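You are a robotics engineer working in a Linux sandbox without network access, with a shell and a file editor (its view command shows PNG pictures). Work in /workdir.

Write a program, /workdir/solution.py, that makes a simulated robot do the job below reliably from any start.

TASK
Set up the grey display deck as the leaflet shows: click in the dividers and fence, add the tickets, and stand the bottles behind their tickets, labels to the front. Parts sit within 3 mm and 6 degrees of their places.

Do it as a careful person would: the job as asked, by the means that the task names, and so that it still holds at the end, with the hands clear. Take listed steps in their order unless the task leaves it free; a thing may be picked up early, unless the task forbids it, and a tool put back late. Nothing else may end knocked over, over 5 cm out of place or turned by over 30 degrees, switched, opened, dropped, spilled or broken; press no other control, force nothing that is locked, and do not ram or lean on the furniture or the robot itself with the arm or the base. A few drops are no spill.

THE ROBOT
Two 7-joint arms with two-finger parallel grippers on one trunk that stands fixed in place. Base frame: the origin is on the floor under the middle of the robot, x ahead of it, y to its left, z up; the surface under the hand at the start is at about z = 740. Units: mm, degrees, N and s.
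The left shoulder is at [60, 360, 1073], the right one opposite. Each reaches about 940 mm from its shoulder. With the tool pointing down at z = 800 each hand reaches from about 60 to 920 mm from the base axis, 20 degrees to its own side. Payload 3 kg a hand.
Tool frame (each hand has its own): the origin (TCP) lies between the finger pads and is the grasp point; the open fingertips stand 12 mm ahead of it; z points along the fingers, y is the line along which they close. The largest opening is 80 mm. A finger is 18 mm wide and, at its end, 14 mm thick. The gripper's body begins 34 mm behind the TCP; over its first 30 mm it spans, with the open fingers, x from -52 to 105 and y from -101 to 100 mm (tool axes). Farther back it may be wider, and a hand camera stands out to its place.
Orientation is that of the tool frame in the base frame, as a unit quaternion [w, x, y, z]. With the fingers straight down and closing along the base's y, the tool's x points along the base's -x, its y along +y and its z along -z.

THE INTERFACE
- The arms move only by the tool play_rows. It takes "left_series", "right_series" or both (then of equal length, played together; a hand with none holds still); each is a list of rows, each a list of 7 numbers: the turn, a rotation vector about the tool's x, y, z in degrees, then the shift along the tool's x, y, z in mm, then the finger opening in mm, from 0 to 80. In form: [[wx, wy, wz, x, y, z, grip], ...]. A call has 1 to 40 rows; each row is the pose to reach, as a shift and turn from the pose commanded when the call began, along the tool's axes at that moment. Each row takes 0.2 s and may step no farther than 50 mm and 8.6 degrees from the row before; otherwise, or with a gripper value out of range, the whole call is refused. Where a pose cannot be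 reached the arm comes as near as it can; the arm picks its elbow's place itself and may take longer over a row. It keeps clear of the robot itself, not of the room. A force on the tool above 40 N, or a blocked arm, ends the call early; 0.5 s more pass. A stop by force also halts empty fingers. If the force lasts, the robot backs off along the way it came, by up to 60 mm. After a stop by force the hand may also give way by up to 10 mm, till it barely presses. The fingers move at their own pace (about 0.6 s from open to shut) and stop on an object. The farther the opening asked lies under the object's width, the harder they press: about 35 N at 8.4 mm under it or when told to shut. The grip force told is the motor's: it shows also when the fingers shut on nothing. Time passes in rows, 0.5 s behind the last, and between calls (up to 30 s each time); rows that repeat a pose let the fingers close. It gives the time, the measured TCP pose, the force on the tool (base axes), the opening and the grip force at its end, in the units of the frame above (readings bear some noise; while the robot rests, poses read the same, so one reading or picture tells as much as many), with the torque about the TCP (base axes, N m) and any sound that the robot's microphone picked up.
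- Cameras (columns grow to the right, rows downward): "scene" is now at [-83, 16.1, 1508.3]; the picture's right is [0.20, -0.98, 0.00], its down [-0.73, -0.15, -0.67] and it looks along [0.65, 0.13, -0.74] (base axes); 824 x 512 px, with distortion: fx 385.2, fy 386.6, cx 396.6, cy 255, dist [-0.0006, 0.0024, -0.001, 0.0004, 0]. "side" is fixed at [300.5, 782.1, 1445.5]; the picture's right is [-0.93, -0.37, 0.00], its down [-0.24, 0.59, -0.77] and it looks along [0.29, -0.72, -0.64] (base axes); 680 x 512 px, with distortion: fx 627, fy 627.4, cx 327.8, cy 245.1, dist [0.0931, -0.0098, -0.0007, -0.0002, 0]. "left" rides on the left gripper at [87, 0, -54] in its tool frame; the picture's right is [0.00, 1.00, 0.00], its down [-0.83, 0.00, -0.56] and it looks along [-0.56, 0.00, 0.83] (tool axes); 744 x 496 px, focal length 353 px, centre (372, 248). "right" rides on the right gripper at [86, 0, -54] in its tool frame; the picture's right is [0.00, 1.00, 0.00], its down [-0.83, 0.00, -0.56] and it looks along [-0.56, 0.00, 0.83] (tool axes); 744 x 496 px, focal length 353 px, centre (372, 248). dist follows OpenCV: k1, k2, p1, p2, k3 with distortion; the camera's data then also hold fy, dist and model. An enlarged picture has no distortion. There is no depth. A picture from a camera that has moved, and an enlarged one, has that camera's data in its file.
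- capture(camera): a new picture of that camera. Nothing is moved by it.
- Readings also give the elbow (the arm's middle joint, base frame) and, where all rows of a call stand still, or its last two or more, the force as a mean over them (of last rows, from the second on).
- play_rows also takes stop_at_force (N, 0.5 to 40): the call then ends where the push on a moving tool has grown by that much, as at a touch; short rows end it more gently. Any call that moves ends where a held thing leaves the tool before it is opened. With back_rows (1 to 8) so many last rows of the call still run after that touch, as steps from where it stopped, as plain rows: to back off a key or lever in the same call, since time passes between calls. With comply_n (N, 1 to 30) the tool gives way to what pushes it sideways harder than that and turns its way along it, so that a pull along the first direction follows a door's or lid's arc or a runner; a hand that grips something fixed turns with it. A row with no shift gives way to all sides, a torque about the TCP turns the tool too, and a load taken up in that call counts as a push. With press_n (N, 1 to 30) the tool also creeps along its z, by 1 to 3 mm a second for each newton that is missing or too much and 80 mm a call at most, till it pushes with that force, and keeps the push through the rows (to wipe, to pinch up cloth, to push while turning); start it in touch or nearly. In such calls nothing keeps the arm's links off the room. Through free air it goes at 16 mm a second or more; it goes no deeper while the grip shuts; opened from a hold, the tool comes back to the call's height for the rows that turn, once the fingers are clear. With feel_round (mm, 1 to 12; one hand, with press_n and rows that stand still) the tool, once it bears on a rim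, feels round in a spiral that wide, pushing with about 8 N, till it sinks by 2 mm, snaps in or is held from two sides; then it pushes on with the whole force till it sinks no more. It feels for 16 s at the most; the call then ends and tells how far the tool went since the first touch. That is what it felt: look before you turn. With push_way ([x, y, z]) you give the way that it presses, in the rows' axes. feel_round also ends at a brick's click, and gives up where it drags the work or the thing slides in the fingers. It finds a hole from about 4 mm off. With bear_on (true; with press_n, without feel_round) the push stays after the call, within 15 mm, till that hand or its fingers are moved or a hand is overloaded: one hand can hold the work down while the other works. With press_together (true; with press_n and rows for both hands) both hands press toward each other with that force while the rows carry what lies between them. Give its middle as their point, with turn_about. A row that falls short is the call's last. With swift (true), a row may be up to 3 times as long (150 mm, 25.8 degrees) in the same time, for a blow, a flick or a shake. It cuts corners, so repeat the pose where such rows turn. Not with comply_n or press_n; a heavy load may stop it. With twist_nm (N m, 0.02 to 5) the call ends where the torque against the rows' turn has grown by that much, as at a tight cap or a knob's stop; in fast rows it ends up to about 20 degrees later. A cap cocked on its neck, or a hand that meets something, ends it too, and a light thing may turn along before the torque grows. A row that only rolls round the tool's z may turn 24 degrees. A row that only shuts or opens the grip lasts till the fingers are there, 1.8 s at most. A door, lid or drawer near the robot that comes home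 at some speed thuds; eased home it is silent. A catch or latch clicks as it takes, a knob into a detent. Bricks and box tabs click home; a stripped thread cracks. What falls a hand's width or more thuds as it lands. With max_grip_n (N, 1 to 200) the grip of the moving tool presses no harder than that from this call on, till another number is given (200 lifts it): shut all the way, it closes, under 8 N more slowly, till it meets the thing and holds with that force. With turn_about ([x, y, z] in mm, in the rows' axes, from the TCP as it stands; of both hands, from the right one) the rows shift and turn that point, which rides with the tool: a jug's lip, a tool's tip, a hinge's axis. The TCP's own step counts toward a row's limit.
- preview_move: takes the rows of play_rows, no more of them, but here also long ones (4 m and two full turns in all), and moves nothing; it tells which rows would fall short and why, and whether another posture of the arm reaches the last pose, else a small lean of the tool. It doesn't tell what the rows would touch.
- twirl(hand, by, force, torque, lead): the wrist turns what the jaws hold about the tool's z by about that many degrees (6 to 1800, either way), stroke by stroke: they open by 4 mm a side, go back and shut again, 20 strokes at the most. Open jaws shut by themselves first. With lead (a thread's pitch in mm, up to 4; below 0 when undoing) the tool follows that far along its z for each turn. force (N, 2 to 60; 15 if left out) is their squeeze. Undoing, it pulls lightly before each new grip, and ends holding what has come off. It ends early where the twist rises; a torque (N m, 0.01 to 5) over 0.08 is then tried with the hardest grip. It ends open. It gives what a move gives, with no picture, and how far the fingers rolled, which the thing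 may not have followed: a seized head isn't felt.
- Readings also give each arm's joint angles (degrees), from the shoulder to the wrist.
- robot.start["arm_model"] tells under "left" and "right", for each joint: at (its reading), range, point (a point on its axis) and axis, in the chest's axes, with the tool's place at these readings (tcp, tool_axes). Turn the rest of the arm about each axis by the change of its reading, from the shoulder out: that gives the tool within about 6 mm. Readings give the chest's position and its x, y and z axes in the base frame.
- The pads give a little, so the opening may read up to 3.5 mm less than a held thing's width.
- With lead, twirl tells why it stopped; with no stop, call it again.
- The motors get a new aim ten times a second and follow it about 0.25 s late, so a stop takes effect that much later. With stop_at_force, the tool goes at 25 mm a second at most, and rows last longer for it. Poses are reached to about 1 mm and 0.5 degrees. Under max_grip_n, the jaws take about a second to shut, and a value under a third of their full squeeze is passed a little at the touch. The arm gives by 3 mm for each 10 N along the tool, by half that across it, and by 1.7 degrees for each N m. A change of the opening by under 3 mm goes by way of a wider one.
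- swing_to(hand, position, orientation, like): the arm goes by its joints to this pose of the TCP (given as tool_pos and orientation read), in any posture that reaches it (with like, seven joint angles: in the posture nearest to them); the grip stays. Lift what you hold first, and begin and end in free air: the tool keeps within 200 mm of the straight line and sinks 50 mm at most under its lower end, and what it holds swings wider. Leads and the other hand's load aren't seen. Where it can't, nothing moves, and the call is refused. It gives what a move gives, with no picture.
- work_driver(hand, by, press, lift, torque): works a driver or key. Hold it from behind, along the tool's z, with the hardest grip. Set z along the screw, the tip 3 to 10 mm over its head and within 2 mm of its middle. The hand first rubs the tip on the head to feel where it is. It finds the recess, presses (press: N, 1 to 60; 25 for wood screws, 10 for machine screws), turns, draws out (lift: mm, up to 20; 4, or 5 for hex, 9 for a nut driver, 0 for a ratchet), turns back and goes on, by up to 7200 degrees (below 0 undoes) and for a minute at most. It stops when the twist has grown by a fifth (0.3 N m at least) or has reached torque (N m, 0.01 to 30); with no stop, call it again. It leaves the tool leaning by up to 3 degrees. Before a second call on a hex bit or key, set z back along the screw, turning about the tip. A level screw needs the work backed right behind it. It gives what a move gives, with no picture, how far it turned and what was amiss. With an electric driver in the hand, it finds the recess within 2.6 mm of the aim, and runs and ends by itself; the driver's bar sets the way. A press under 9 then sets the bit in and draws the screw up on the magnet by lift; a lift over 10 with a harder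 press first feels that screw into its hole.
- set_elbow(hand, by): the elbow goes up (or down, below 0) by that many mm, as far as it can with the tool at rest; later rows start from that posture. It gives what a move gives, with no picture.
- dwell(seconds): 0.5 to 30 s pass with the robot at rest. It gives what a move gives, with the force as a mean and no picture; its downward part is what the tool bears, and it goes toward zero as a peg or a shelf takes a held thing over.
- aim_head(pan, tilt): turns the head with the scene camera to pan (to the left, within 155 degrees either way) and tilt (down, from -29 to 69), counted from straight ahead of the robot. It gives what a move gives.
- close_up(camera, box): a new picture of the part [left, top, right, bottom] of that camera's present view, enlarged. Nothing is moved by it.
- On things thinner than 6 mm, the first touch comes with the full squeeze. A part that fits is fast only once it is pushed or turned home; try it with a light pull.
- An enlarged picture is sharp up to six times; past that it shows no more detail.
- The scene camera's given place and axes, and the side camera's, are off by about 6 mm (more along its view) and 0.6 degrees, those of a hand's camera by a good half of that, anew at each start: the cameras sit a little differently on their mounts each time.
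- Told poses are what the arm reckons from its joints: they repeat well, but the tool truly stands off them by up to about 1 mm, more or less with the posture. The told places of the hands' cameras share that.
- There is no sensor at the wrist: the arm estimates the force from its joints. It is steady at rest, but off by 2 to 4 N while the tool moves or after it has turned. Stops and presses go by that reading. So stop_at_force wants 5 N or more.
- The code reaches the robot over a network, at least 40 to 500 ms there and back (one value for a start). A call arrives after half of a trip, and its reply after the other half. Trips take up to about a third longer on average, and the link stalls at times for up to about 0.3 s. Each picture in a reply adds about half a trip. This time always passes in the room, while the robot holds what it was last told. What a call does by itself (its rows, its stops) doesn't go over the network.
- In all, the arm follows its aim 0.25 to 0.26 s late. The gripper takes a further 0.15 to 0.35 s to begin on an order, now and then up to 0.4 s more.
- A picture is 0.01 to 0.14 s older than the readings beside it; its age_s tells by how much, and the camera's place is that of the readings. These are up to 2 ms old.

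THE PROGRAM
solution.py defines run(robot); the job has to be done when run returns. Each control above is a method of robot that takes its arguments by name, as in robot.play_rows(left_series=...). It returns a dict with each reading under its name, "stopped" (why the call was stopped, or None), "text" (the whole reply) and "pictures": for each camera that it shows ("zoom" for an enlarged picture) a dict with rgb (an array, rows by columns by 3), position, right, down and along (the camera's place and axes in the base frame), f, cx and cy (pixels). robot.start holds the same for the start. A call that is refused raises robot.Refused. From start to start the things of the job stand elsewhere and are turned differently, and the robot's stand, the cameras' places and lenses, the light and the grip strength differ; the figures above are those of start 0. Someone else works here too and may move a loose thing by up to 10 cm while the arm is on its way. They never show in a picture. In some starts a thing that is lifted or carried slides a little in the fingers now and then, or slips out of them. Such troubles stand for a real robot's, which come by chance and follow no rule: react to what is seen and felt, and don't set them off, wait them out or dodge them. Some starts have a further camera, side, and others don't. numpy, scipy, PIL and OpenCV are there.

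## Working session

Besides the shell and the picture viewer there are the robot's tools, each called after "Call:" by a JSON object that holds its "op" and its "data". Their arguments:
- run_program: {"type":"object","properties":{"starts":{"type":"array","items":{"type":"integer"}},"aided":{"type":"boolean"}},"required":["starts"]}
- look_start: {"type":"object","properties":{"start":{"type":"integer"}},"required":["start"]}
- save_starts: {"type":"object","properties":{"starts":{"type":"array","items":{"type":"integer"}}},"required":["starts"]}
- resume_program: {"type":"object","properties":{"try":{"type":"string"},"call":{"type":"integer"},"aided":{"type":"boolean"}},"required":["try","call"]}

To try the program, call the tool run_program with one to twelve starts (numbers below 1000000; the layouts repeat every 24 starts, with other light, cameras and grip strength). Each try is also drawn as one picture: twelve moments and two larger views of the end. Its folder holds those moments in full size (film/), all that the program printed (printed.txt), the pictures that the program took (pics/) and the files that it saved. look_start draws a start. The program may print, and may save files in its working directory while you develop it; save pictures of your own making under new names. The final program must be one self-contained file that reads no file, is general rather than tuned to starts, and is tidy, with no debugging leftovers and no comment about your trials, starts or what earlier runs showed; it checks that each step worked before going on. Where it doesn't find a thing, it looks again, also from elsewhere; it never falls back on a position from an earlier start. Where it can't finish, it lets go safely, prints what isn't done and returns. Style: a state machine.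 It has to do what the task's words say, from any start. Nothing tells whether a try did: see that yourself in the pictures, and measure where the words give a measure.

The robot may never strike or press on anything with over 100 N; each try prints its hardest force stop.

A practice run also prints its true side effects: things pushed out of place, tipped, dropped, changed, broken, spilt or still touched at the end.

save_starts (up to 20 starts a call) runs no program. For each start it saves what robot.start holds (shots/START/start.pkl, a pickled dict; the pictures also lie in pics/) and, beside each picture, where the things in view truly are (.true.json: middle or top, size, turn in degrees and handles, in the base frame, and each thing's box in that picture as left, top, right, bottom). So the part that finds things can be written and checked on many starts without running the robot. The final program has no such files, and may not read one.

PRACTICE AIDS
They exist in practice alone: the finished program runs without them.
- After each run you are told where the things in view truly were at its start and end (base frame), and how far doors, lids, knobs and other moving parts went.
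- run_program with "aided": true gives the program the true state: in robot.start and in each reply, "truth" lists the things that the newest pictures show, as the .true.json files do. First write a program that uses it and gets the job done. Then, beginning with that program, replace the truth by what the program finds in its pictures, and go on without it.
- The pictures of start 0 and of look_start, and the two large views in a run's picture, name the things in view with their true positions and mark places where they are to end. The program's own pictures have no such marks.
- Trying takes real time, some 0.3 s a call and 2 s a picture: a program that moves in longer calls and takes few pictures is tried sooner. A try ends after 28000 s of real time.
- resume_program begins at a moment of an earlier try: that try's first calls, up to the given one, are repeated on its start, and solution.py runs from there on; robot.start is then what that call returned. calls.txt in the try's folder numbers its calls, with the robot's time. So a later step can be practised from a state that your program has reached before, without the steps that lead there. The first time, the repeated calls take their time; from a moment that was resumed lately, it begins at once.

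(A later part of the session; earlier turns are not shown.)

```bash
cd /workdir && cat src/j_job.py
```

```text
# ----------------------------------------------------------------------------
# The job
# ----------------------------------------------------------------------------

@dataclass(eq=False)
class Step:
    title: str
    stage: int       # steps of one stage may be done in any order
    kind: Kind
    place: Pose      # in the deck's frame
    thing: Thing = None
    done: bool = False
    failures: int = 0


def leaflet_steps(lanes):
    seat, sides = -PlateShape.FOOT_HEIGHT, DECK.LANE * np.array([1, 0, -1])
    steps = [Step(f"the {name} divider", 0, DIVIDER_KIND, Pose.level(DECK.DIVIDER_X, side * DECK.LANE / 2, seat, 180))
             for name, side in (("left", 1), ("right", -1))]
    steps += [Step("the fence", 1, FENCE_KIND, Pose.level(DECK.FENCE_X, 0, seat, 90))]
    steps += [Step(f"the {product} ticket", 2, TICKET_KINDS[product], Pose.level(DECK.TICKET_X, y, seat, -90))
              for product, y in zip(lanes, sides)]
    for stage, row, x in ((3, "back", DECK.BACK_ROW_X), (4, "front", DECK.FRONT_ROW_X)):
        steps += [Step(f"the {row} {product} bottle", stage, BOTTLE_KINDS[product], Pose.level(x, y, 0, 180))
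                  for product, y in zip(lanes, sides)]
    return steps


class Job:
    """A state machine: each state is a method that does one thing, checks it and returns the next state."""
    TABLE_GUESS = 740.0
    PATIENCE = 14    # troubles in a row

    def __init__(self, robot):
        self.link, self.world = Link(robot), World(self.TABLE_GUESS)
        self.arms = [Arm(self.link, self.world, side) for side in ("left", "right")]
        self.arms[0].other, self.arms[1].other = self.arms[::-1]
        self.head = Camera(self.link, "scene", robot.start["pictures"]["scene"])
        self.steps, self.step, self.move, self.views = [], None, None, []
        self.missing, self.last_seen, self.aim, self.troubles = [], None, None, 0

    def run(self, state):
        while state:
            try:
                state = state()
            except (Trouble, self.link.robot.Refused) as trouble:
                note(f"{state.__name__}: {trouble}")
                state = self.after_trouble(state)

    def after_trouble(self, state):
        self.troubles += 1
        if state == self.give_up:
            return self.report
        if self.troubles > self.PATIENCE:
            return self.give_up
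        return self.recover if self.steps else self.turn_head

    def use(self, arm):
        for other in self.arms:
            if other is not arm:
                other.park()
        return arm

    def nearer_arm(self, point):
        return self.use(min(self.arms, key=lambda arm: np.linalg.norm(arm.chain.points[0] - point)))

    # Getting to know the table

    def find_deck(self):
        self.use(None)
        world, views = self.world, [self.head.look()]
        deck = find_deck(views[0], world.table)
        if deck is None:
            raise Trouble("the deck is not in sight")
        views += [self.head.look(deck.place(lattice((-240, 320), ys, (-18, 40)))) for ys in ((-110, 480), (-420, 130))]
        deck = slide(views, DECK, deck, 16, 2, range(-6, 7))[0]
        world.deck = refine(views, DECK, deck, (5, 5, 0, 0, 0, 2))[0]
        world.leaflet = find_leaflet(views, world.deck)
        if world.leaflet is None:
            raise Trouble("the leaflet is not in sight")
        self.views = views[1:]
        return self.survey

    def turn_head(self):
        pan, tilt = ((5, 48), (-20, 48), (25, 48), (0, 36))[(self.troubles - 1) % 4]
        self.link("aim_head", pan=pan, tilt=tilt)
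        return self.find_deck

    def survey(self):
        """Each hand looks over its side of the table; the deck in these views tells how its camera sits."""
        world, seen = self.world, {}
        for arm in sorted(self.arms, key=lambda arm: -np.linalg.norm(arm.chain.points[0] - world.deck.p)):
            self.use(arm)
            views = [arm.look_from(world.deck.place((x, y * arm.sign, 0)), distance, [-arm.sign * yaw])
                     for x, y, distance, yaw in ((0, 260, 420, -30), (30, 0, 400, -40), (70, 0, 330, 30),
                                                 (70, 0, 380, 100), (70, 0, 330, 170), (60, 240, 400, 80))]
            seen[arm] = [view for view in views if view]
        rough = calibrate(seen[arm], world.deck)
        if rough is None:
            raise Trouble("the hand camera does not show the deck well")
        floor = self.feel_floor(arm, rough)
        decks = [calibrate(views, world.deck, floor) for views in seen.values()]
        if None in decks:
            raise Trouble("the hand camera does not show the deck well")
        world.deck, world.table = between(*decks, 0.5), floor - DECK.HEIGHT
        note("deck", world.deck.six(), decks[0].p - decks[1].p)
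        self.use(None)
        view = self.head.look(corners(DECK, world.deck))
        deck, share = deck_in(view, world.deck)
        note("anchor", share)
        if share < 0.5:
            raise Trouble("the head camera does not show the deck well")
        view.mount.error = view.told.inverse() @ world.deck @ deck.inverse() @ view.pose
        self.views += [view for views in seen.values() for view in views]
        return self.read_leaflet

    def feel_floor(self, arm, deck):
        spot = pointing_down(deck.place((68, 0, HandShape.TIP)), deck.yaw)
        arm.opening = 0.0
        arm.travel(spot.shifted(Z * 70))
        arm.move(spot.shifted(Z * 12))
        touched = arm.touch(24)
        if touched:
            arm.press(max(8 + arm.idle_push, 4), 5)
        floor = arm.pose.p[2] - HandShape.TIP - 0.3
        note("floor", floor, deck.p[2], arm.idle_push, arm.reading("force"))
        arm.move(spot.shifted(Z * 70))
        if not touched or abs(floor - deck.p[2]) > 9:
            raise Trouble("the fingers did not find the deck's floor")
        return floor

    def read_leaflet(self):
        world = self.world
        world.leaflet = find_leaflet(self.views, world.deck) or world.leaflet
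        plan = plan_points(world.leaflet).reshape(-1, 3)
        lanes = read_lanes(self.head.look(np.vstack([plan - 60, plan + 60])), world.leaflet)
        if lanes is None:
            raise Trouble("the leaflet's plan cannot be read")
        self.steps = leaflet_steps(lanes)
        self.missing = [step.kind for step in self.steps]
        centre, reach = world.deck.place((60, 20, 0))[:2], (340, 520)
        patch = Patch(self.views, world.table, centre - reach, centre + reach, world.bodies())
        for thing in find_parts(patch, self.missing, world.bodies()):
            self.found(thing)
        world.map = TableMap(patch, world.loose)
        self.views, self.troubles = [], 0
        return self.choose

    def found(self, thing):
        self.missing.remove(thing.kind)
        self.world.loose.append(thing)

    def loosen(self, thing):
        """A part that was in its place has to be put there again."""
        for step in self.steps:
            if step.thing is thing and step.done:
                step.done = False
                self.world.placed.remove(thing)
                self.world.loose.append(thing)

    def lose(self, thing):
        self.loosen(thing)
        self.world.loose.remove(thing)
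        self.missing.append(thing.kind)

    def look_round(self, centre, yaws):
        """Pictures of the table round a point, from the nearer hand at these headings and from the head."""
        arm = self.nearer_arm(centre)
        out = heading(-arm.chain.inward(centre))
        views = [arm.look_from(centre, 350, [out + yaw, out + yaw + 20, out + yaw - 20]) for yaw in yaws]
        self.use(None)
        views.append(self.head.look(centre + lattice((-200, 200), (-200, 200), (0, 100))))
        return [view for view in views if view]

    def hunt(self, views, centre):
        """Add those of the missing parts that the views show round the centre."""
        world = self.world
        for kind in list(self.missing):
            others = world.bodies()
            merit, share, pose = Hunt(views, others, centre - (180, 180, 0), centre + (180, 180, 130)).find(kind)
            note("  hunt", kind.name, "%.2f %.2f" % (merit, share), middle(kind.shape, pose), TRUE(Thing(kind, pose), pose))
            if share > 0.45 and merit > (0.45 if kind.shape is BOTTLE else 0.2):
                self.found(Thing(kind, *face(views, kind.shape, world.at_rest(kind.shape, pose), others)))

    def check_parts(self, views, centre):
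        """See that the parts round the centre are still where they were."""
        world = self.world
        for thing in world.loose + [thing for thing in world.placed if thing.shape not in (DIVIDER, FENCE)]:
            others = world.bodies(without=thing)
            if np.abs(thing.pose.p - centre).max() < 170 and len(showing(views, thing.shape, thing.pose, others)) > 1:
                pose, share = settle(views, thing.shape, thing.pose, others, 3)
                note("  still", thing.kind.name, "%.2f" % share, (thing.pose.inverse() @ pose).six())
                if share < 0.4:
                    self.lose(thing)
                elif steps_between(thing.pose, pose, 2.2, 4) > 1 and (thing in world.loose or thing.shape is BOTTLE):
                    self.loosen(thing)
                    thing.pose = pose

    def look_again(self):
        """Look round the place of a mishap, and for parts that are still missing all over the table."""
        world = self.world
        centres = list(world.deck.place(lattice((-130, 150), (0, 300, -300), [-DECK.HEIGHT])))
        if self.last_seen is not None:
            centres.append(np.array([*self.last_seen[:2], world.table]))
            centres.sort(key=lambda centre: np.linalg.norm(centre - self.last_seen))
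        for centre in centres:
            views = self.look_round(centre, np.array([-90, 0, 90]) + 25 * (self.troubles % 3 - 1))
            self.hunt(views, centre)
            known = len(world.bodies())
            self.check_parts(views, centre)
            if len(world.bodies()) < known:
                self.hunt(views, centre)
            if not self.missing:
                self.last_seen = None
                return self.choose
        raise Trouble(f"the {self.missing[0].name} is nowhere to be seen")

    # Moving one part

    def goal(self, step):
        return self.world.deck @ step.place

    def planners(self, step, thing):
        goals = [self.goal(step)] + [self.goal(step) @ HALF_TURN] * (step.kind is FENCE_KIND)
        return [Planner(self.world, self.arms, thing, goal) for goal in goals]

    def choose(self):
        """The next move: clear the deck of strays, go on with the present step, or take the easiest next one."""
        world, left = self.world, [step for step in self.steps if not step.done]
        if self.missing or self.last_seen is not None:
            return self.look_again
        if not left:
            return self.finish
        due = [step for step in left if step.stage == left[0].stage]
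        due = [self.step] if self.step in due else due
        pairs = [(step, thing) for step in due for thing in ([step.thing] if step.thing in world.loose else world.loose)
                 if thing.kind is step.kind]
        strays = [(next(step for step in due + left if step.kind is thing.kind), thing)
                  for thing in world.loose if world.off_deck(thing) < 4]
        options = [(move.cost - 4 * (world.off_deck(thing) < 40), step, move) for step, thing in strays or pairs
                   for planner in self.planners(step, thing) for move in [planner.next_move(step in due)] if move]
        options = options or [(move.cost, step, move) for step, thing in strays or pairs
                              for move in [self.planners(step, thing)[0].shove()] if move]
        if not options:
            thing = (strays or pairs)[self.troubles % len(strays or pairs)][1]
            self.last_seen = middle(thing.shape, thing.pose)
            self.lose(thing)
            raise Trouble(f"there is no way to take the {thing.kind.name}")
        _, step, self.move = min(options, key=lambda option: option[0])
        if step in due:
            self.step, step.thing = step, self.move.thing
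        m = self.move
        note("==", step.title, m.arm.side, "cost %.1f" % m.cost, "grasp", m.grasp.pose.p, m.grasp.width, "skew", m.grasp.skew, "tilt %.0f" % (180 - (m.thing.pose @ m.grasp.entry).lean), "to", m.target.p, "%.0f" % m.target.yaw, "relay" * bool(m.relay))
        return self.approach

    def sight(self, arm, thing, span, earlier=()):
        """Bring a loose thing's pose up to date from where the hand is."""
        views, others = [arm.look(), *earlier], self.world.bodies(without=thing)
        pose, _ = settle(views, thing.shape, thing.pose, others, span)
        share = borne_out(views[:1], thing.shape, pose, others)
        note(" sight %.2f" % share, (thing.pose.inverse() @ pose).six(), TRUE(thing, pose))
        if share < 0.45:
            raise Trouble(f"the {thing.kind.name} is not where it was")
        thing.pose = pose
        return views

    def approach(self):
        """Look at the part from over it, and bring the open fingers round it."""
        arm, thing, grasp = self.use(self.move.arm), self.move.thing, self.move.grasp
        arm.opening = grasp.opening
        extent = np.ptp(thing.pose.place(thing.shape.skin)[:, :2], axis=0).max()
        arm.travel(thing.pose @ grasp.entry @ Pose(-Z * (60 + extent / 3)))
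        views = self.sight(arm, thing, 10)
        arm.move(thing.pose @ grasp.entry @ Pose(-Z * (22 + grasp.width / 3)))
        self.sight(arm, thing, 3, views)
        entry = thing.pose @ grasp.entry
        if not grasp.by_touch:
            if arm.creep(entry, 9):
                raise Trouble(f"the fingers met something on their way round the {thing.kind.name}")
            return self.take
        touched = arm.creep(entry @ Pose(-Z * 8), 9) or arm.touch(20)
        deeper = entry.local(arm.pose.p)[2]
        note(" touched", touched, "%.1f" % deeper, arm.reading("force"))
        if not touched or grasp.width and deeper < -6:
            raise Trouble(f"the fingertips did not come to rest on the {thing.kind.name}")
        thing.pose = thing.pose.shifted(entry.R[:, 2] * deeper)
        return self.take if grasp.width else self.drag

    def drag(self):
        arm, thing, target = self.move.arm, self.move.thing, self.move.target
        shift = (target.p - thing.pose.p) * (1, 1, 0)
        count = int(np.linalg.norm(shift) / 3) + 1
        rows = [Pose()] * 3 + [Pose(shift @ arm.pose.R * (i + 1) / count) for i in range(count)]
        reply = arm.play(rows, press_n=max(8 + arm.idle_push, 4), stop_at_force=18)
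        note(" dragged", shift, reply["stopped"], arm.reading("force"))
        arm.move(arm.pose.shifted(Z * 40), step_mm=20)
        self.last_seen, self.move = middle(thing.shape, target), None
        self.troubles += 1
        self.lose(thing)
        return self.look_again if self.troubles <= self.PATIENCE else self.give_up

    def close_on(self, move, pose):
        arm, thing, grasp = move.arm, move.thing, move.grasp
        arm.grip(0)
        note(" gap", arm.gap, (pose @ grasp.entry).local(arm.pose.p))
        if not -3 < arm.gap - grasp.width < 1.5 + abs(grasp.skew) / 3:
            raise Trouble(f"the fingers did not close on the {thing.kind.name}")
        offset = (arm.pose.inverse() @ pose).p - grasp.entry.inverse().p
        arm.held, arm.hold = thing, grasp.pose.inverse().shifted(offset * (1, 0, 1))

    def take(self):
        arm = self.move.arm
        self.close_on(self.move, self.move.thing.pose)
        arm.check(arm.move(arm.pose.shifted(Z * 30), step_mm=20))
        self.check_hold()
        return self.carry

    def check_hold(self):
        arm = self.move.arm
        if abs(arm.gap - self.move.grasp.width) > 3:
            raise Trouble(f"the {arm.held.kind.name} slipped out of the fingers")

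    def look_at_deck(self, arm, thing, pose):
        """Pictures of a part at the deck from the hand and the head, in the arm's own reckoning, which is a
        little off: the deck in the hand's picture tells by how much, and so where the arm has to aim."""
        world, near = self.world, arm.look()
        others = world.bodies(without=thing)[1:] + [(thing.shape, pose)]
        deck, share = refine([near], DECK, world.deck, (2, 2, 0.7, 0.15, 0.15, 0.3), others, (3, 2, 1.2, 0.8))
        note("  deck %.2f" % share, (world.deck.inverse() @ deck).six())
        if share < 0.4:
            raise Trouble("the hand camera does not show the deck well")
        shift = deck @ world.deck.inverse()
        far = self.head.look(corners(thing.shape, pose, 20), blockers=[(hand(arm.gap), arm.pose)])
        far.mount = Mount(far.told.inverse() @ shift @ far.pose)
        self.aim = shift @ self.move.target
        return [near, far]

    def measure_hold(self):
        """See how the part sits in the fingers."""
        self.check_hold()
        arm = self.move.arm
        shape, tool, others = arm.held.shape, arm.pose, self.world.bodies(without=arm.held)
        views = self.look_at_deck(arm, arm.held, tool @ arm.hold)
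        pose, share = fit_held(views, shape, tool @ arm.hold, tool, others)
        note("  kept %.2f" % share, ((tool @ arm.hold).inverse() @ pose).six(), TRUE(arm.held, self.move.target @ self.aim.inverse() @ pose))
        if share < 0.45:
            raise Trouble(f"the {arm.held.kind.name} does not sit well in the fingers")
        if shape is BOTTLE:
            turned = label_exactly(views, pose, others)
            note("  label", turned)
            if turned is None:
                raise Trouble("the label is not to be seen")
            pose = pose @ Pose(R=turn(Z * turned))
        arm.hold = tool.inverse() @ pose

    def bring(self, height):
        """Put the held part so high over its aim, as exactly as the arm's readings allow."""
        arm, pose = self.move.arm, self.aim.shifted(Z * height)
        for _ in range(3):
            arm.check(arm.move(pose @ arm.hold.inverse(), step_mm=25))
            if steps_between(arm.pose @ arm.hold, pose, 0.6, 0.35) < 1:
                break

    def carry(self):
        arm, target = self.move.arm, self.move.target
        self.aim = target
        if self.move.relay:
            arm.travel(target @ arm.hold.inverse())
            return self.hand_over
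        if not self.world.on_deck(target):
            arm.travel(target.shifted(Z * 26) @ arm.hold.inverse())
            return self.set_down
        return self.show if arm.held.shape in (DIVIDER, TICKET) else self.hover

    def show(self):
        """The hand's camera sees a held plate only edgewise: turn it over the deck so that the head sees its face."""
        arm, shape, head, options = self.move.arm, self.move.thing.shape, self.head.lens, []
        places = [(30, 0, 72), (60, 0, 72)] if shape is DIVIDER else [(0, -10, 52)]
        for place, yaw in itertools.product(places, (30, 45, 60, 75, -30, -45, -60, -75)):
            pose = self.move.target @ Pose.level(*place, yaw)
            tool = pose @ arm.hold.inverse()
            shown = 1 - head.hidden(pose.place(shape.skin), [(hand(arm.gap), tool)]).mean()
            square = abs(unit(head.pose.p - pose.p) @ pose.R[:, 1])
            options.append((5 * (1 - shown) + 3 * max(0.5 - square, 0) + abs(yaw) / 100, tool))
        tool = arm.easiest(options, room=8)
        if tool is not None:
            arm.travel(tool)
            self.measure_hold()
        return self.hover

    def hover(self):
        arm = self.move.arm
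        rise = {BOTTLE: (-8, 0, 64), DIVIDER: (-8, 0, 40)}.get(arm.held.shape, (0, 0, 26))
        arm.travel(self.move.target.shifted(self.world.deck.R @ rise) @ arm.hold.inverse())
        if arm.held.shape in (BOTTLE, FENCE):
            self.measure_hold()
        return self.align

    def hand_over(self):
        """The other hand takes the plate by its faces; then the first one lets go and makes way."""
        giver, relay, thing = self.move.arm, self.move.relay, self.move.thing
        thing.pose, relay.arm.opening = giver.pose @ giver.hold, relay.grasp.opening
        relay.arm.travel(thing.pose @ relay.grasp.pose @ Pose(-Z * 55))
        self.check_hold()
        view, others = relay.arm.look(), [(hand(giver.gap), giver.pose)]
        pose = slide([view], thing.shape, thing.pose, 6, 1.5, range(-9, 10, 3), others, thing.pose.R.T)[0]
        pose = refine([view], thing.shape, pose, (3, 3, 0.5, 3, 0.5, 3), others)[0]
        shares = [borne_out([view], thing.shape, guess, others) for guess in (thing.pose, pose)]
        note(" passing", np.array(shares) * 100, (thing.pose.inverse() @ pose).six(), TRUE(thing, thing.pose), TRUE(thing, pose))
        if shares[1] > max(shares[0], 0.45):
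            thing.pose = pose
        if relay.arm.creep(thing.pose @ relay.grasp.pose, 9) or not relay.arm.at(thing.pose @ relay.grasp.pose):
            raise Trouble(f"the {relay.arm.side} hand did not get round the {thing.kind.name}")
        self.close_on(relay, thing.pose)
        opening, giver.held, self.move = self.move.grasp.opening, None, relay
        giver.grip(opening)
        giver.check(giver.move(giver.pose @ Pose(-Z * 60), step_mm=30))
        self.use(relay.arm)
        self.check_hold()
        return self.carry

    def align(self):
        sunk = self.world.deck.p[2] - self.move.target.p[2]
        self.bring(sunk + 5)
        self.measure_hold()
        self.bring(sunk + 3)
        note("  aim", (self.aim.inverse() @ self.move.arm.pose @ self.move.arm.hold).six())
        return self.set_down if self.move.thing.shape is BOTTLE else self.insert

    def height_left(self):
        arm = self.move.arm
        return (arm.pose @ arm.hold).p[2] - self.aim.p[2]

    def insert(self):
        """Lower a plate's foot into its slot, feeling for the slot if it bears on the rim, and push."""
        arm, self.link.clicked = self.move.arm, False
        met = arm.creep(arm.pose.shifted(-Z * self.height_left()), 9, 2.5)
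        note("  lowered", met, "%.1f" % self.height_left(), arm.reading("force"), self.link.clicked)
        if self.height_left() > 5.5 and not self.link.clicked:
            reply = arm.press(18, 4, feel_round=3)
            note("  felt", "%.1f" % self.height_left(), reply["text"].split("first touch")[-1][:24])
        arm.press(22, 9)
        note("  pressed", "%.1f" % self.height_left(), arm.reading("force"), self.link.clicked)
        if self.height_left() > 5.5 and not self.link.clicked:
            raise Trouble(f"the {arm.held.kind.name} did not go into its slot")
        return self.release

    def set_down(self):
        arm = self.move.arm
        if self.height_left() > 14:
            self.bring(12)
        met = arm.creep(arm.pose.shifted(-Z * (self.height_left() + 1)), 8, 2.0)
        note("  set", met, "%.1f" % self.height_left(), arm.reading("force"))
        self.check_hold()
        return self.release

    def release(self):
        arm, thing, grasp = self.move.arm, self.move.thing, self.move.grasp
        thing.pose, arm.held = self.move.target, None
        arm.grip(grasp.opening)
        arm.check(arm.move(arm.pose @ Pose(-Z * 45), step_mm=30))
        if not self.world.on_deck(thing.pose):
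            self.move = None
            return self.choose
        if thing.shape is BOTTLE:
            return self.inspect_bottle
        return self.inspect_plate if self.link.clicked else self.push_home

    def push_home(self):
        """Press on the plate's top edge with the shut fingers; where they stop tells whether it is down."""
        arm, shape = self.move.arm, self.move.thing.shape
        tips = Pose(self.aim.place(Z * shape.height), arm.pose.R)
        tips = tips.shifted(tips.p - tips.place(Z * HandShape.TIP) + Z * 9 * abs(tips.R[2, 0]))
        arm.opening = 0.0
        arm.check(arm.move(tips.shifted(Z * 30), tips.shifted(Z * 9), step_mm=20))
        for force in (16, 30):
            arm.press(force, 9)
            proud = arm.pose.p[2] - tips.p[2]
            note("  pushed", "%.1f" % proud, arm.reading("force"), self.link.clicked)
            if proud < 0.8 and (self.link.clicked or shape is TICKET):
                break
        arm.move(tips.shifted(Z * 45), step_mm=20)
        if not -3 < proud < 1.6:
            raise Trouble(f"the {self.move.thing.kind.name} is not down in its slot")
        return self.inspect_plate

    def inspect_plate(self):
        """See from the side that the plate sits level in its slot and faces the right way."""
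        arm, thing, world = self.move.arm, self.move.thing, self.world
        others = world.bodies(without=thing)
        vantage = arm.vantage(middle(thing.shape, thing.pose), 190, world.deck.yaw + np.array([45, -45]))
        if vantage is not None:
            arm.travel(vantage)
        views = self.look_at_deck(arm, thing, self.aim)
        pose, share = fit_held(views, thing.shape, self.aim, self.aim @ pointing_down(Z), others)
        faced, sure = face(views, thing.shape, pose, others)
        note("  inspect %.2f" % share, (self.aim.inverse() @ faced).six(), "%.1f" % sure, TRUE(thing, self.move.target @ self.aim.inverse() @ pose))
        if share < 0.45 or steps_between(self.aim, faced if sure > 0.3 else pose, 2.8, 3) > 1:
            raise Trouble(f"the {thing.kind.name} does not sit right")
        return self.tick_off

    def inspect_bottle(self):
        """See from the front that the bottle stands on its place, label to the front."""
        arm, thing, world = self.move.arm, self.move.thing, self.world
        others = world.bodies(without=thing)
        arm.check(arm.move(arm.pose.shifted(world.deck.R @ (-110, 0, 0))))
        views = self.look_at_deck(arm, thing, self.aim)
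        pose = slide(views, BOTTLE, self.aim, 6, 1, others=others)[0]
        pose = refine(views, BOTTLE, pose, (3, 3, 0, 0, 0, 0), others)[0]
        pose = pose @ Pose(R=turn(Z * (label_exactly(views, pose, others) or 0)))
        share = borne_out(views, thing.shape, pose, others)
        note("  inspect %.2f" % share, (self.aim.inverse() @ pose).six(), TRUE(thing, self.move.target @ self.aim.inverse() @ pose))
        if share < 0.45:
            raise Trouble(f"the {thing.kind.name} is not in its place")
        if steps_between(self.aim, pose, 1.2, 2.5) < 1 + 0.3 * self.move.nudges:
            return self.tick_off
        thing.pose = pose
        return self.nudge

    def nudge(self):
        """Take a bottle that stands a little off, and set it right."""
        move = self.move
        arm, tool = move.arm, move.thing.pose @ move.grasp.pose
        move.nudges += 1
        arm.check(arm.move(tool @ Pose(-Z * 45), tool @ Pose(-Z * 24), step_mm=30))
        if move.nudges > 4 or arm.creep(tool, 9):
            raise Trouble(f"the {move.thing.kind.name} cannot be set right")
        self.close_on(move, move.thing.pose)
        self.bring(2)
        return self.set_down

    def tick_off(self):
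        self.world.loose.remove(self.move.thing)
        self.world.placed.append(self.move.thing)
        self.step.done, self.move, self.troubles = True, None, 0
        return self.choose

    # Troubles, and the end

    def recover(self):
        """A part that is still held is tried again or put aside; else the hands get clear, and it is looked for."""
        move = self.move
        if move is None:
            return self.look_again
        arm, thing = move.arm, move.thing
        if move.relay and arm.held and not arm.other.parked:
            arm.other.withdraw(move.relay.grasp.opening)
            arm.other.park()
        if arm.held and abs(arm.gap - move.grasp.width) < 3:
            arm.move(arm.pose.shifted(Z * 20), step_mm=20)
            move.failures += 1
            return self.carry if move.failures < 2 else self.put_aside
        self.last_seen = middle(thing.shape, arm.pose @ arm.hold if arm.held else thing.pose)
        self.move = None
        self.lose(thing)
        arm.withdraw(move.grasp.opening)
        return self.look_again

    def put_aside(self):
        """Set the held part down on the table, to begin anew after a look at the deck."""
        move = self.move
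        planner = self.planners(next(step for step in self.steps if step.kind is move.thing.kind), move.thing)[0]
        kept = [Move(0, move.thing, move.arm, move.grasp)]
        aside = planner.via(kept) or planner.via_lying(kept)
        if aside is None:
            raise Trouble(f"there is no room to put the {move.thing.kind.name} down")
        self.move, self.last_seen = aside, move.target.p if self.world.on_deck(move.target) else aside.target.p
        return self.carry

    def give_up(self):
        for arm in self.arms:
            if arm.held:
                arm.creep(arm.pose.shifted(-Z * min(self.world.obstacles().height(arm.held.shape, arm.pose @ arm.hold), 170)), 8)
                arm.held = None
                arm.grip(min(arm.gap + 12, 80))
                arm.move(arm.pose @ Pose(-Z * 45), step_mm=30)
        self.use(None)
        return self.report

    def finish(self):
        self.use(None)
        return self.report

    def report(self):
        left = [step.title for step in self.steps if not step.done] if self.steps else ["everything"]
        print("Not done: " + ", ".join(left) if left else "The display is set up.")


def run(robot):
    job = Job(robot)
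    job.run(job.find_deck)
```

Call:
{"op": "run_program", "data": {"starts": [17,18,19,20,21,22], "aided": true}}

```text
start 17: the program ran to its end; ended at 831 s after 412 calls; force stops 1, the hardest at 40 N; side effects: none; picture: runs/021_start17/film.png
truly, at the start (base frame, mm): pine price ticket middle [529.0, 88.0, 759.0], turned -103.0 degrees; small pine disinfectant bottle middle [587.0, 281.0, 762.0], turned -91.0 degrees; small pine disinfectant bottle middle [525.0, 448.0, 763.0], turned -92.0 degrees; whitener price ticket middle [481.0, 142.0, 759.0], turned -59.0 degrees; small fabric whitener bottle middle [625.0, 364.0, 762.0], turned -91.0 degrees; small fabric whitener bottle middle [457.0, -29.0, 762.0], turned -178.0 degrees; rose price ticket middle [530.0, 182.0, 759.0], turned -112.0 degrees; small rose floor cleaner bottle middle [768.0, 426.0, 763.0], turned 175.0 degrees; small rose floor cleaner bottle middle [730.0, 282.0, 811.0], turned -68.0 degrees; lane divider middle [634.0, -39.0, 769.0], turned -89.0 degrees; lane divider middle [594.0, -156.0, 769.0], turned -90.0 degrees; front fence middle [784.0, -169.0, 756.0], turned -3.0 degrees; offer peg middle [560.0, 608.0, 752.0], turned 90.0 degrees; thumb nut middle [680.0, 543.0, 747.0], turned 90.0 degrees; offer peg middle [620.0, 608.0, 752.0], turned 90.0 degrees; thumb nut middle [710.0, 605.0, 747.0], turned 90.0 degrees
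truly, at the end (base frame, mm): pine price ticket middle [601.0, 171.0, 769.0], turned -90.0 degrees; small pine disinfectant bottle middle [587.0, 281.0, 762.0], turned -91.0 degrees; small pine disinfectant bottle middle [525.0, 448.0, 763.0], turned -92.0 degrees; whitener price ticket middle [601.0, 100.0, 769.0], turned -90.0 degrees; small fabric whitener bottle middle [625.0, 364.0, 762.0], turned -91.0 degrees; small fabric whitener bottle middle [457.0, -29.0, 762.0], turned -178.0 degrees; rose price ticket middle [601.0, 30.0, 769.0], turned -90.0 degrees; small rose floor cleaner bottle middle [768.0, 426.0, 763.0], turned 175.0 degrees; small rose floor cleaner bottle middle [730.0, 282.0, 811.0], turned -68.0 degrees; lane divider middle [704.0, 136.0, 779.0], turned -90.0 degrees; lane divider middle [704.0, 65.0, 779.0], turned -90.0 degrees; front fence middle [630.0, 100.0, 766.0], turned 90.0 degrees; offer peg middle [560.0, 608.0, 752.0], turned 90.0 degrees; drink mix name block middle [560.0, 695.0, 756.0], turned -85.0 degrees; offer peg middle [620.0, 608.0, 752.0], turned 90.0 degrees
Not done: the back pine bottle, the back whitener bottle, the back rose bottle, the front pine bottle, the front whitener bottle, the front rose bottle

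start 18: the program ran to its end; ended at 706 s after 371 calls; force stops 0; side effects: none; picture: runs/021_start18/film.png
truly, at the start (base frame, mm): pine price ticket middle [560.0, 27.0, 759.0], turned -175.0 degrees; small pine disinfectant bottle middle [620.0, 231.0, 762.0], turned -90.0 degrees; small pine disinfectant bottle middle [647.0, 421.0, 763.0], turned -82.0 degrees; whitener price ticket middle [490.0, 29.0, 759.0], turned -83.0 degrees; small fabric whitener bottle middle [617.0, 319.0, 762.0], turned -88.0 degrees; small fabric whitener bottle middle [537.0, -202.0, 762.0], turned 154.0 degrees; rose price ticket middle [518.0, 141.0, 759.0], turned -106.0 degrees; small rose floor cleaner bottle middle [820.0, 366.0, 763.0], turned -172.0 degrees; small rose floor cleaner bottle middle [755.0, 235.0, 811.0], turned 40.0 degrees; lane divider middle [691.0, -137.0, 769.0], turned -91.0 degrees; lane divider middle [675.0, -197.0, 769.0], turned -85.0 degrees; front fence middle [770.0, -244.0, 756.0], turned 5.0 degrees; thumb nut middle [680.0, 493.0, 747.0], turned 90.0 degrees; offer peg middle [620.0, 558.0, 752.0], turned 90.0 degrees; offer peg middle [560.0, 558.0, 752.0], turned 90.0 degrees; thumb nut middle [710.0, 555.0, 747.0], turned 90.0 degrees
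truly, at the end (base frame, mm): pine price ticket middle [601.0, 121.0, 769.0], turned -90.0 degrees; small pine disinfectant bottle middle [620.0, 231.0, 762.0], turned -90.0 degrees; small pine disinfectant bottle middle [647.0, 421.0, 763.0], turned -82.0 degrees; whitener price ticket middle [601.0, 50.0, 769.0], turned -90.0 degrees; small fabric whitener bottle middle [617.0, 319.0, 762.0], turned -88.0 degrees; small fabric whitener bottle middle [537.0, -202.0, 762.0], turned 154.0 degrees; rose price ticket middle [601.0, -20.0, 769.0], turned -90.0 degrees; small rose floor cleaner bottle middle [820.0, 366.0, 763.0], turned -172.0 degrees; small rose floor cleaner bottle middle [755.0, 235.0, 811.0], turned 40.0 degrees; lane divider middle [705.0, 85.0, 779.0], turned -90.0 degrees; lane divider middle [705.0, 15.0, 779.0], turned -90.0 degrees; front fence middle [630.0, 50.0, 766.0], turned 90.0 degrees; offer peg middle [560.0, 558.0, 752.0], turned 90.0 degrees; drink mix name block middle [560.0, 645.0, 756.0], turned -85.0 degrees; offer peg middle [620.0, 558.0, 752.0], turned 90.0 degrees
Not done: the back pine bottle, the back whitener bottle, the back rose bottle, the front pine bottle, the front whitener bottle, the front rose bottle

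start 19: the program ran to its end; ended at 722 s after 403 calls; force stops 0; side effects: none; picture: runs/021_start19/film.png
truly, at the start (base frame, mm): pine price ticket middle [523.0, 128.0, 759.0], turned -46.0 degrees; small pine disinfectant bottle middle [631.0, 343.0, 762.0], turned -89.0 degrees; small pine disinfectant bottle middle [644.0, 517.0, 763.0], turned -83.0 degrees; whitener price ticket middle [512.0, 46.0, 759.0], turned -123.0 degrees; small fabric whitener bottle middle [556.0, 415.0, 762.0], turned -91.0 degrees; small fabric whitener bottle middle [518.0, -94.0, 762.0], turned 177.0 degrees; rose price ticket middle [515.0, 312.0, 759.0], turned 59.0 degrees; small rose floor cleaner bottle middle [787.0, 466.0, 763.0], turned -180.0 degrees; small rose floor cleaner bottle middle [755.0, 335.0, 811.0], turned 40.0 degrees; lane divider middle [664.0, -37.0, 769.0], turned -90.0 degrees; lane divider middle [758.0, -98.0, 769.0], turned -102.0 degrees; front fence middle [701.0, -172.0, 756.0], turned -10.0 degrees; thumb nut middle [680.0, 593.0, 747.0], turned 90.0 degrees; offer peg middle [560.0, 658.0, 752.0], turned 90.0 degrees
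truly, at the end (base frame, mm): pine price ticket middle [601.0, 221.0, 769.0], turned -90.0 degrees; small pine disinfectant bottle middle [631.0, 343.0, 762.0], turned -89.0 degrees; small pine disinfectant bottle middle [644.0, 517.0, 763.0], turned -83.0 degrees; whitener price ticket middle [601.0, 150.0, 769.0], turned -90.0 degrees; small fabric whitener bottle middle [556.0, 415.0, 762.0], turned -91.0 degrees; small fabric whitener bottle middle [518.0, -94.0, 762.0], turned 177.0 degrees; rose price ticket middle [601.0, 79.0, 769.0], turned -90.0 degrees; small rose floor cleaner bottle middle [787.0, 466.0, 763.0], turned -180.0 degrees; small rose floor cleaner bottle middle [755.0, 335.0, 811.0], turned 40.0 degrees; lane divider middle [704.0, 186.0, 779.0], turned -90.0 degrees; lane divider middle [704.0, 115.0, 779.0], turned -90.0 degrees; front fence middle [630.0, 150.0, 766.0], turned 90.0 degrees; offer peg middle [560.0, 658.0, 752.0], turned 90.0 degrees
Not done: the back pine bottle, the back whitener bottle, the back rose bottle, the front pine bottle, the front whitener bottle, the front rose bottle

start 20: the program ran to its end; ended at 1215 s after 431 calls; force stops 0; side effects: none; picture: runs/021_start20/film.png
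truly, at the start (base frame, mm): pine price ticket middle [507.0, 148.0, 759.0], turned -104.0 degrees; small pine disinfectant bottle middle [634.0, 281.0, 762.0], turned -91.0 degrees; small pine disinfectant bottle middle [565.0, 455.0, 763.0], turned -82.0 degrees; whitener price ticket middle [499.0, 81.0, 759.0], turned 8.0 degrees; small fabric whitener bottle middle [625.0, 364.0, 762.0], turned -91.0 degrees; small fabric whitener bottle middle [531.0, -101.0, 762.0], turned -178.0 degrees; rose price ticket middle [508.0, 226.0, 759.0], turned 3.0 degrees; small rose floor cleaner bottle middle [850.0, 425.0, 763.0], turned 168.0 degrees; small rose floor cleaner bottle middle [756.0, 304.0, 811.0], turned 34.0 degrees; lane divider middle [670.0, -64.0, 769.0], turned -110.0 degrees; lane divider middle [709.0, -128.0, 769.0], turned -76.0 degrees; front fence middle [716.0, -225.0, 756.0], turned 11.0 degrees
truly, at the end (base frame, mm): pine price ticket middle [507.0, 148.0, 759.0], turned -104.0 degrees; small pine disinfectant bottle middle [634.0, 281.0, 762.0], turned -91.0 degrees; small pine disinfectant bottle middle [565.0, 455.0, 763.0], turned -82.0 degrees; whitener price ticket middle [499.0, 81.0, 759.0], turned 8.0 degrees; small fabric whitener bottle middle [625.0, 364.0, 762.0], turned -91.0 degrees; small fabric whitener bottle middle [531.0, -101.0, 762.0], turned -178.0 degrees; rose price ticket middle [508.0, 226.0, 759.0], turned 3.0 degrees; small rose floor cleaner bottle middle [850.0, 425.0, 763.0], turned 168.0 degrees; small rose floor cleaner bottle middle [756.0, 304.0, 811.0], turned 34.0 degrees; lane divider middle [704.0, 136.0, 779.0], turned -90.0 degrees; lane divider middle [704.0, 65.0, 779.0], turned -90.0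 degrees; front fence middle [703.0, -59.0, 778.0], turned 107.0 degrees; offer peg middle [560.0, 608.0, 752.0], turned 90.0 degrees; drink mix name block middle [560.0, 695.0, 756.0], turned -85.0 degrees; offer peg middle [620.0, 608.0, 752.0], turned 90.0 degrees
Not done: the fence, the pine ticket, the whitener ticket, the rose ticket, the back pine bottle, the back whitener bottle, the back rose bottle, the front pine bottle, the front whitener bottle, the front rose bottle

start 21: the program ran to its end; ended at 1090 s after 470 calls; force stops 0; side effects: none; picture: runs/021_start21/film.png
truly, at the start (base frame, mm): pine price ticket middle [557.0, 115.0, 759.0], turned -36.0 degrees; small pine disinfectant bottle middle [612.0, 264.0, 762.0], turned -87.0 degrees; small pine disinfectant bottle middle [623.0, 471.0, 763.0], turned -91.0 degrees; whitener price ticket middle [509.0, 41.0, 759.0], turned 127.0 degrees; small fabric whitener bottle middle [632.0, 358.0, 762.0], turned -97.0 degrees; small fabric whitener bottle middle [494.0, -129.0, 762.0], turned 171.0 degrees; rose price ticket middle [516.0, 192.0, 759.0], turned -92.0 degrees; small rose floor cleaner bottle middle [870.0, 410.0, 763.0], turned -179.0 degrees; small rose floor cleaner bottle middle [750.0, 269.0, 811.0], turned 50.0 degrees; lane divider middle [634.0, -84.0, 769.0], turned -86.0 degrees; lane divider middle [719.0, -124.0, 769.0], turned -84.0 degrees; front fence middle [681.0, -223.0, 756.0], turned 31.0 degrees
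truly, at the end (base frame, mm): pine price ticket middle [613.0, 171.0, 761.0], turned -90.0 degrees; small pine disinfectant bottle middle [603.0, 263.0, 762.0], turned -87.0 degrees; small pine disinfectant bottle middle [623.0, 471.0, 763.0], turned -91.0 degrees; whitener price ticket middle [509.0, 41.0, 759.0], turned 127.0 degrees; small fabric whitener bottle middle [632.0, 358.0, 762.0], turned -97.0 degrees; small fabric whitener bottle middle [494.0, -129.0, 762.0], turned 171.0 degrees; rose price ticket middle [516.0, 192.0, 759.0], turned -92.0 degrees; small rose floor cleaner bottle middle [870.0, 410.0, 763.0], turned -179.0 degrees; small rose floor cleaner bottle middle [750.0, 269.0, 811.0], turned 50.0 degrees; lane divider middle [704.0, 65.0, 779.0], turned -90.0 degrees; lane divider middle [704.0, 136.0, 779.0], turned -90.0 degrees; front fence middle [629.0, 99.0, 774.0], turned 78.0 degrees; offer peg middle [560.0, 608.0, 752.0], turned 90.0 degrees; drink mix name block middle [560.0, 695.0, 756.0], turned -85.0 degrees; offer peg middle [620.0, 608.0, 752.0], turned 90.0 degrees
Not done: the pine ticket, the whitener ticket, the rose ticket, the back pine bottle, the back whitener bottle, the back rose bottle, the front pine bottle, the front whitener bottle, the front rose bottle

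start 22: the program ran to its end; ended at 882 s after 446 calls; force stops 0; side effects: none; picture: runs/021_start22/film.png
truly, at the start (base frame, mm): pine price ticket middle [516.0, 57.0, 759.0], turned -81.0 degrees; small pine disinfectant bottle middle [573.0, 177.0, 762.0], turned -81.0 degrees; small pine disinfectant bottle middle [613.0, 363.0, 763.0], turned -73.0 degrees; whitener price ticket middle [550.0, -129.0, 759.0], turned -107.0 degrees; small fabric whitener bottle middle [626.0, 264.0, 762.0], turned -91.0 degrees; small fabric whitener bottle middle [474.0, -150.0, 762.0], turned 179.0 degrees; rose price ticket middle [551.0, 82.0, 759.0], turned -91.0 degrees; small rose floor cleaner bottle middle [783.0, 312.0, 763.0], turned 177.0 degrees; small rose floor cleaner bottle middle [755.0, 185.0, 811.0], turned 40.0 degrees; lane divider middle [641.0, -166.0, 769.0], turned -108.0 degrees; lane divider middle [675.0, -222.0, 769.0], turned -93.0 degrees; front fence middle [792.0, -308.0, 756.0], turned -33.0 degrees; thumb nut middle [680.0, 443.0, 747.0], turned 90.0 degrees; offer peg middle [560.0, 508.0, 752.0], turned 90.0 degrees; offer peg middle [620.0, 508.0, 752.0], turned 90.0 degrees
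truly, at the end (base frame, mm): pine price ticket middle [601.0, 71.0, 769.0], turned -90.0 degrees; small pine disinfectant bottle middle [573.0, 177.0, 762.0], turned -81.0 degrees; small pine disinfectant bottle middle [613.0, 363.0, 763.0], turned -73.0 degrees; whitener price ticket middle [601.0, 0.0, 769.0], turned -90.0 degrees; small fabric whitener bottle middle [626.0, 264.0, 762.0], turned -91.0 degrees; small fabric whitener bottle middle [474.0, -150.0, 762.0], turned 179.0 degrees; rose price ticket middle [601.0, -71.0, 769.0], turned -90.0 degrees; small rose floor cleaner bottle middle [783.0, 312.0, 763.0], turned 177.0 degrees; small rose floor cleaner bottle middle [755.0, 185.0, 811.0], turned 40.0 degrees; lane divider middle [705.0, -35.0, 779.0], turned -90.0 degrees; lane divider middle [704.0, 36.0, 779.0], turned -90.0 degrees; front fence middle [630.0, 0.0, 766.0], turned 90.0 degrees; offer peg middle [560.0, 508.0, 752.0], turned 90.0 degrees; drink mix name block middle [560.0, 595.0, 756.0], turned -85.0 degrees; offer peg middle [620.0, 508.0, 752.0], turned 90.0 degrees; pine name block middle [632.0, 595.0, 756.0], turned -88.0 degrees
Not done: the back pine bottle, the back whitener bottle, the back rose bottle, the front pine bottle, the front whitener bottle, the front rose bottle
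```

```bash
cd /workdir && cat tmp/sum.sh && cat tmp/lg && tmp/sum.sh 021 | cut -c1-170 | head -120
```

```text
#!/bin/bash
# sum.sh RUNPREFIX : troubles per run
for r in $(ls -d /workdir/runs/$1_* | sort -V); do echo "=== $(basename $r): moves $(grep -c '==' $r/log.txt) $(tail -1 $r/log.txt | cut -d' ' -f2-)"; awk '/==/{last=$0; sub(/ cost.*/,"",last); sub(/.*== /,"",last)} /DROP/{print "   " $0; drop=1} /dragged/{print "   " $0} /^[0-9]+ [0-9]+s [a-z_]+: /{if(!(drop&&/left the tool/))print "   " substr($0,1,130) "  <" last ">"; drop=0}' $r/log.txt; grep -h "leant\|Traceback" $r/trace.txt $r/printed.txt | cut -c1-200; done
#!/bin/bash
awk -v a=$2 -v b=$3 '$1>=a && $1<=b' /workdir/runs/$1/log.txt | grep -v "still\|  deck" | cut -c1-${4:-165}
=== 021_start17: moves 15 831s END real 777 s cpu 158 s
   53 138s DROP divider [59.1 15.8 62.6]
   100 225s DROP divider [ 85.8 -35.6  64.8]
   163 348s DROP fence [ 194.7 -270.8   82.8]
   208 433s DROP rose ticket [ -0.8 -51.9  53.2]
   291 594s DROP whitener ticket [12.5 -0.  38.2]
   341 693s take: the pine ticket slipped out of the fingers  <the pine ticket left>
=== 021_start18: moves 12 706s END real 686 s cpu 125 s
   66 158s DROP divider [  86.6 -246.9   42.7]
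   120 253s DROP divider [116.6  34.1   3.6]
   149 303s DROP fence [ 92.5 -72.5 109.6]
   227 454s DROP rose ticket [ 12.5 -71.4   5.4]
   257 502s DROP whitener ticket [-10.   -4.2  36.8]
   345 666s DROP pine ticket [13.4 70.6  5.4]
=== 021_start19: moves 15 722s END real 718 s cpu 146 s
   57 130s DROP divider [108.4  35.4  62.4]
   139 286s DROP divider [114.7 -35.4  11.9]
   163 320s approach: the fence is not where it was  <the fence right>
   181 357s DROP fence [ 117.4 -298.    92.2]
   230 438s DROP whitener ticket [ 2.7  0.3 43.8]
   294 542s DROP pine ticket [13.  71.  18.2]
   359 649s DROP rose ticket [-41.6 107.6  52.5]
=== 021_start20: moves 19 1215s END real 1092 s cpu 347 s
   51 141s DROP divider [  81.8 -163.8   52.3]
   98 247s DROP divider [ 105.8 -166.3   51.3]
   144 341s DROP fence [ 46.5 -10.9  90.6]
   164 409s approach: the fingertips did not come to rest on the fence  <the fence left>
   185 471s approach: the fingertips did not come to rest on the fence  <the fence left>
   205 532s approach: the fingertips did not come to rest on the fence  <the fence left>
   226 593s approach: the fingertips did not come to rest on the fence  <the fence left>
   247 654s approach: the fingertips did not come to rest on the fence  <the fence left>
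   269 719s approach: the fingertips did not come to rest on the fence  <the fence left>
   288 781s approach: the fingertips did not come to rest on the fence  <the fence left>
   308 844s approach: the fingertips did not come to rest on the fence  <the fence left>
   328 901s approach: the fingertips did not come to rest on the fence  <the fence left>
   349 959s approach: the fingertips did not come to rest on the fence  <the fence left>
   370 1019s approach: the fingertips did not come to rest on the fence  <the fence left>
   390 1084s approach: the fingertips did not come to rest on the fence  <the fence left>
   409 1142s approach: the fingertips did not come to rest on the fence  <the fence left>
   428 1209s approach: the fingertips did not come to rest on the fence  <the fence left>
=== 021_start21: moves 21 1090s END real 985 s cpu 252 s
   47 121s approach: the divider is not where it was  <the right divider left>
   68 172s DROP divider [  56.5 -157.5   54.4]
   117 271s DROP divider [57.9 35.6 64. ]
   192 425s DROP fence [  94.8 -311.3   74.2]
   238 513s DROP pine ticket [13.8 70.4 38.5]
   257 560s  dragged [-63.3  -0.2   0. ] None [2.8 1.2 8. ]
   273 603s  dragged [-58.1  -0.7   0. ] None [-0.7  0.1  1.2]
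   290 642s approach: the fingertips did not come to rest on the pine ticket  <the pine ticket left>
   308 689s  dragged [-58.4   0.1   0. ] None [5.6 2.8 5.7]
   325 734s  dragged [-27.   -0.5   0. ] None [3.7 1.5 1.2]
   341 779s  dragged [-52.   -0.2   0. ] None [ 4.3 -2.1  4.7]
   359 826s take: the fingers did not close on the pine ticket  <the pine ticket right>
   379 874s approach: the fingertips did not come to rest on the pine ticket  <the pine ticket left>
   399 922s take: the pine ticket slipped out of the fingers  <the pine ticket left>
   417 961s approach: the fingertips did not come to rest on the pine ticket  <the pine ticket left>
   434 997s approach: the fingertips did not come to rest on the pine ticket  <the pine ticket right>
   446 1022s choose: there is no way to take the pine ticket  <the pine ticket right>
   455 1046s choose: there is no way to take the pine ticket  <the pine ticket right>
   469 1085s approach: the pine ticket is not where it was  <the pine ticket left>
=== 021_start22: moves 15 882s END real 826 s cpu 162 s
   51 129s DROP divider [  74.7 -100.6   59.2]
   96 214s DROP divider [  87.6 -222.2   72.7]
   120 259s hover: the right arm was stopped: stopped in row 10 (right hand): the held thing left the tool; the commanded pose is now  <the left divider right>
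   196 415s DROP fence [107.5 -82.5 114.2]
   274 571s DROP whitener ticket [-24.2 -98.3  20.9]
   328 671s DROP rose ticket [  2.9 -70.1  72.1]
   420 843s DROP pine ticket [13.  72.1  3.7]
```

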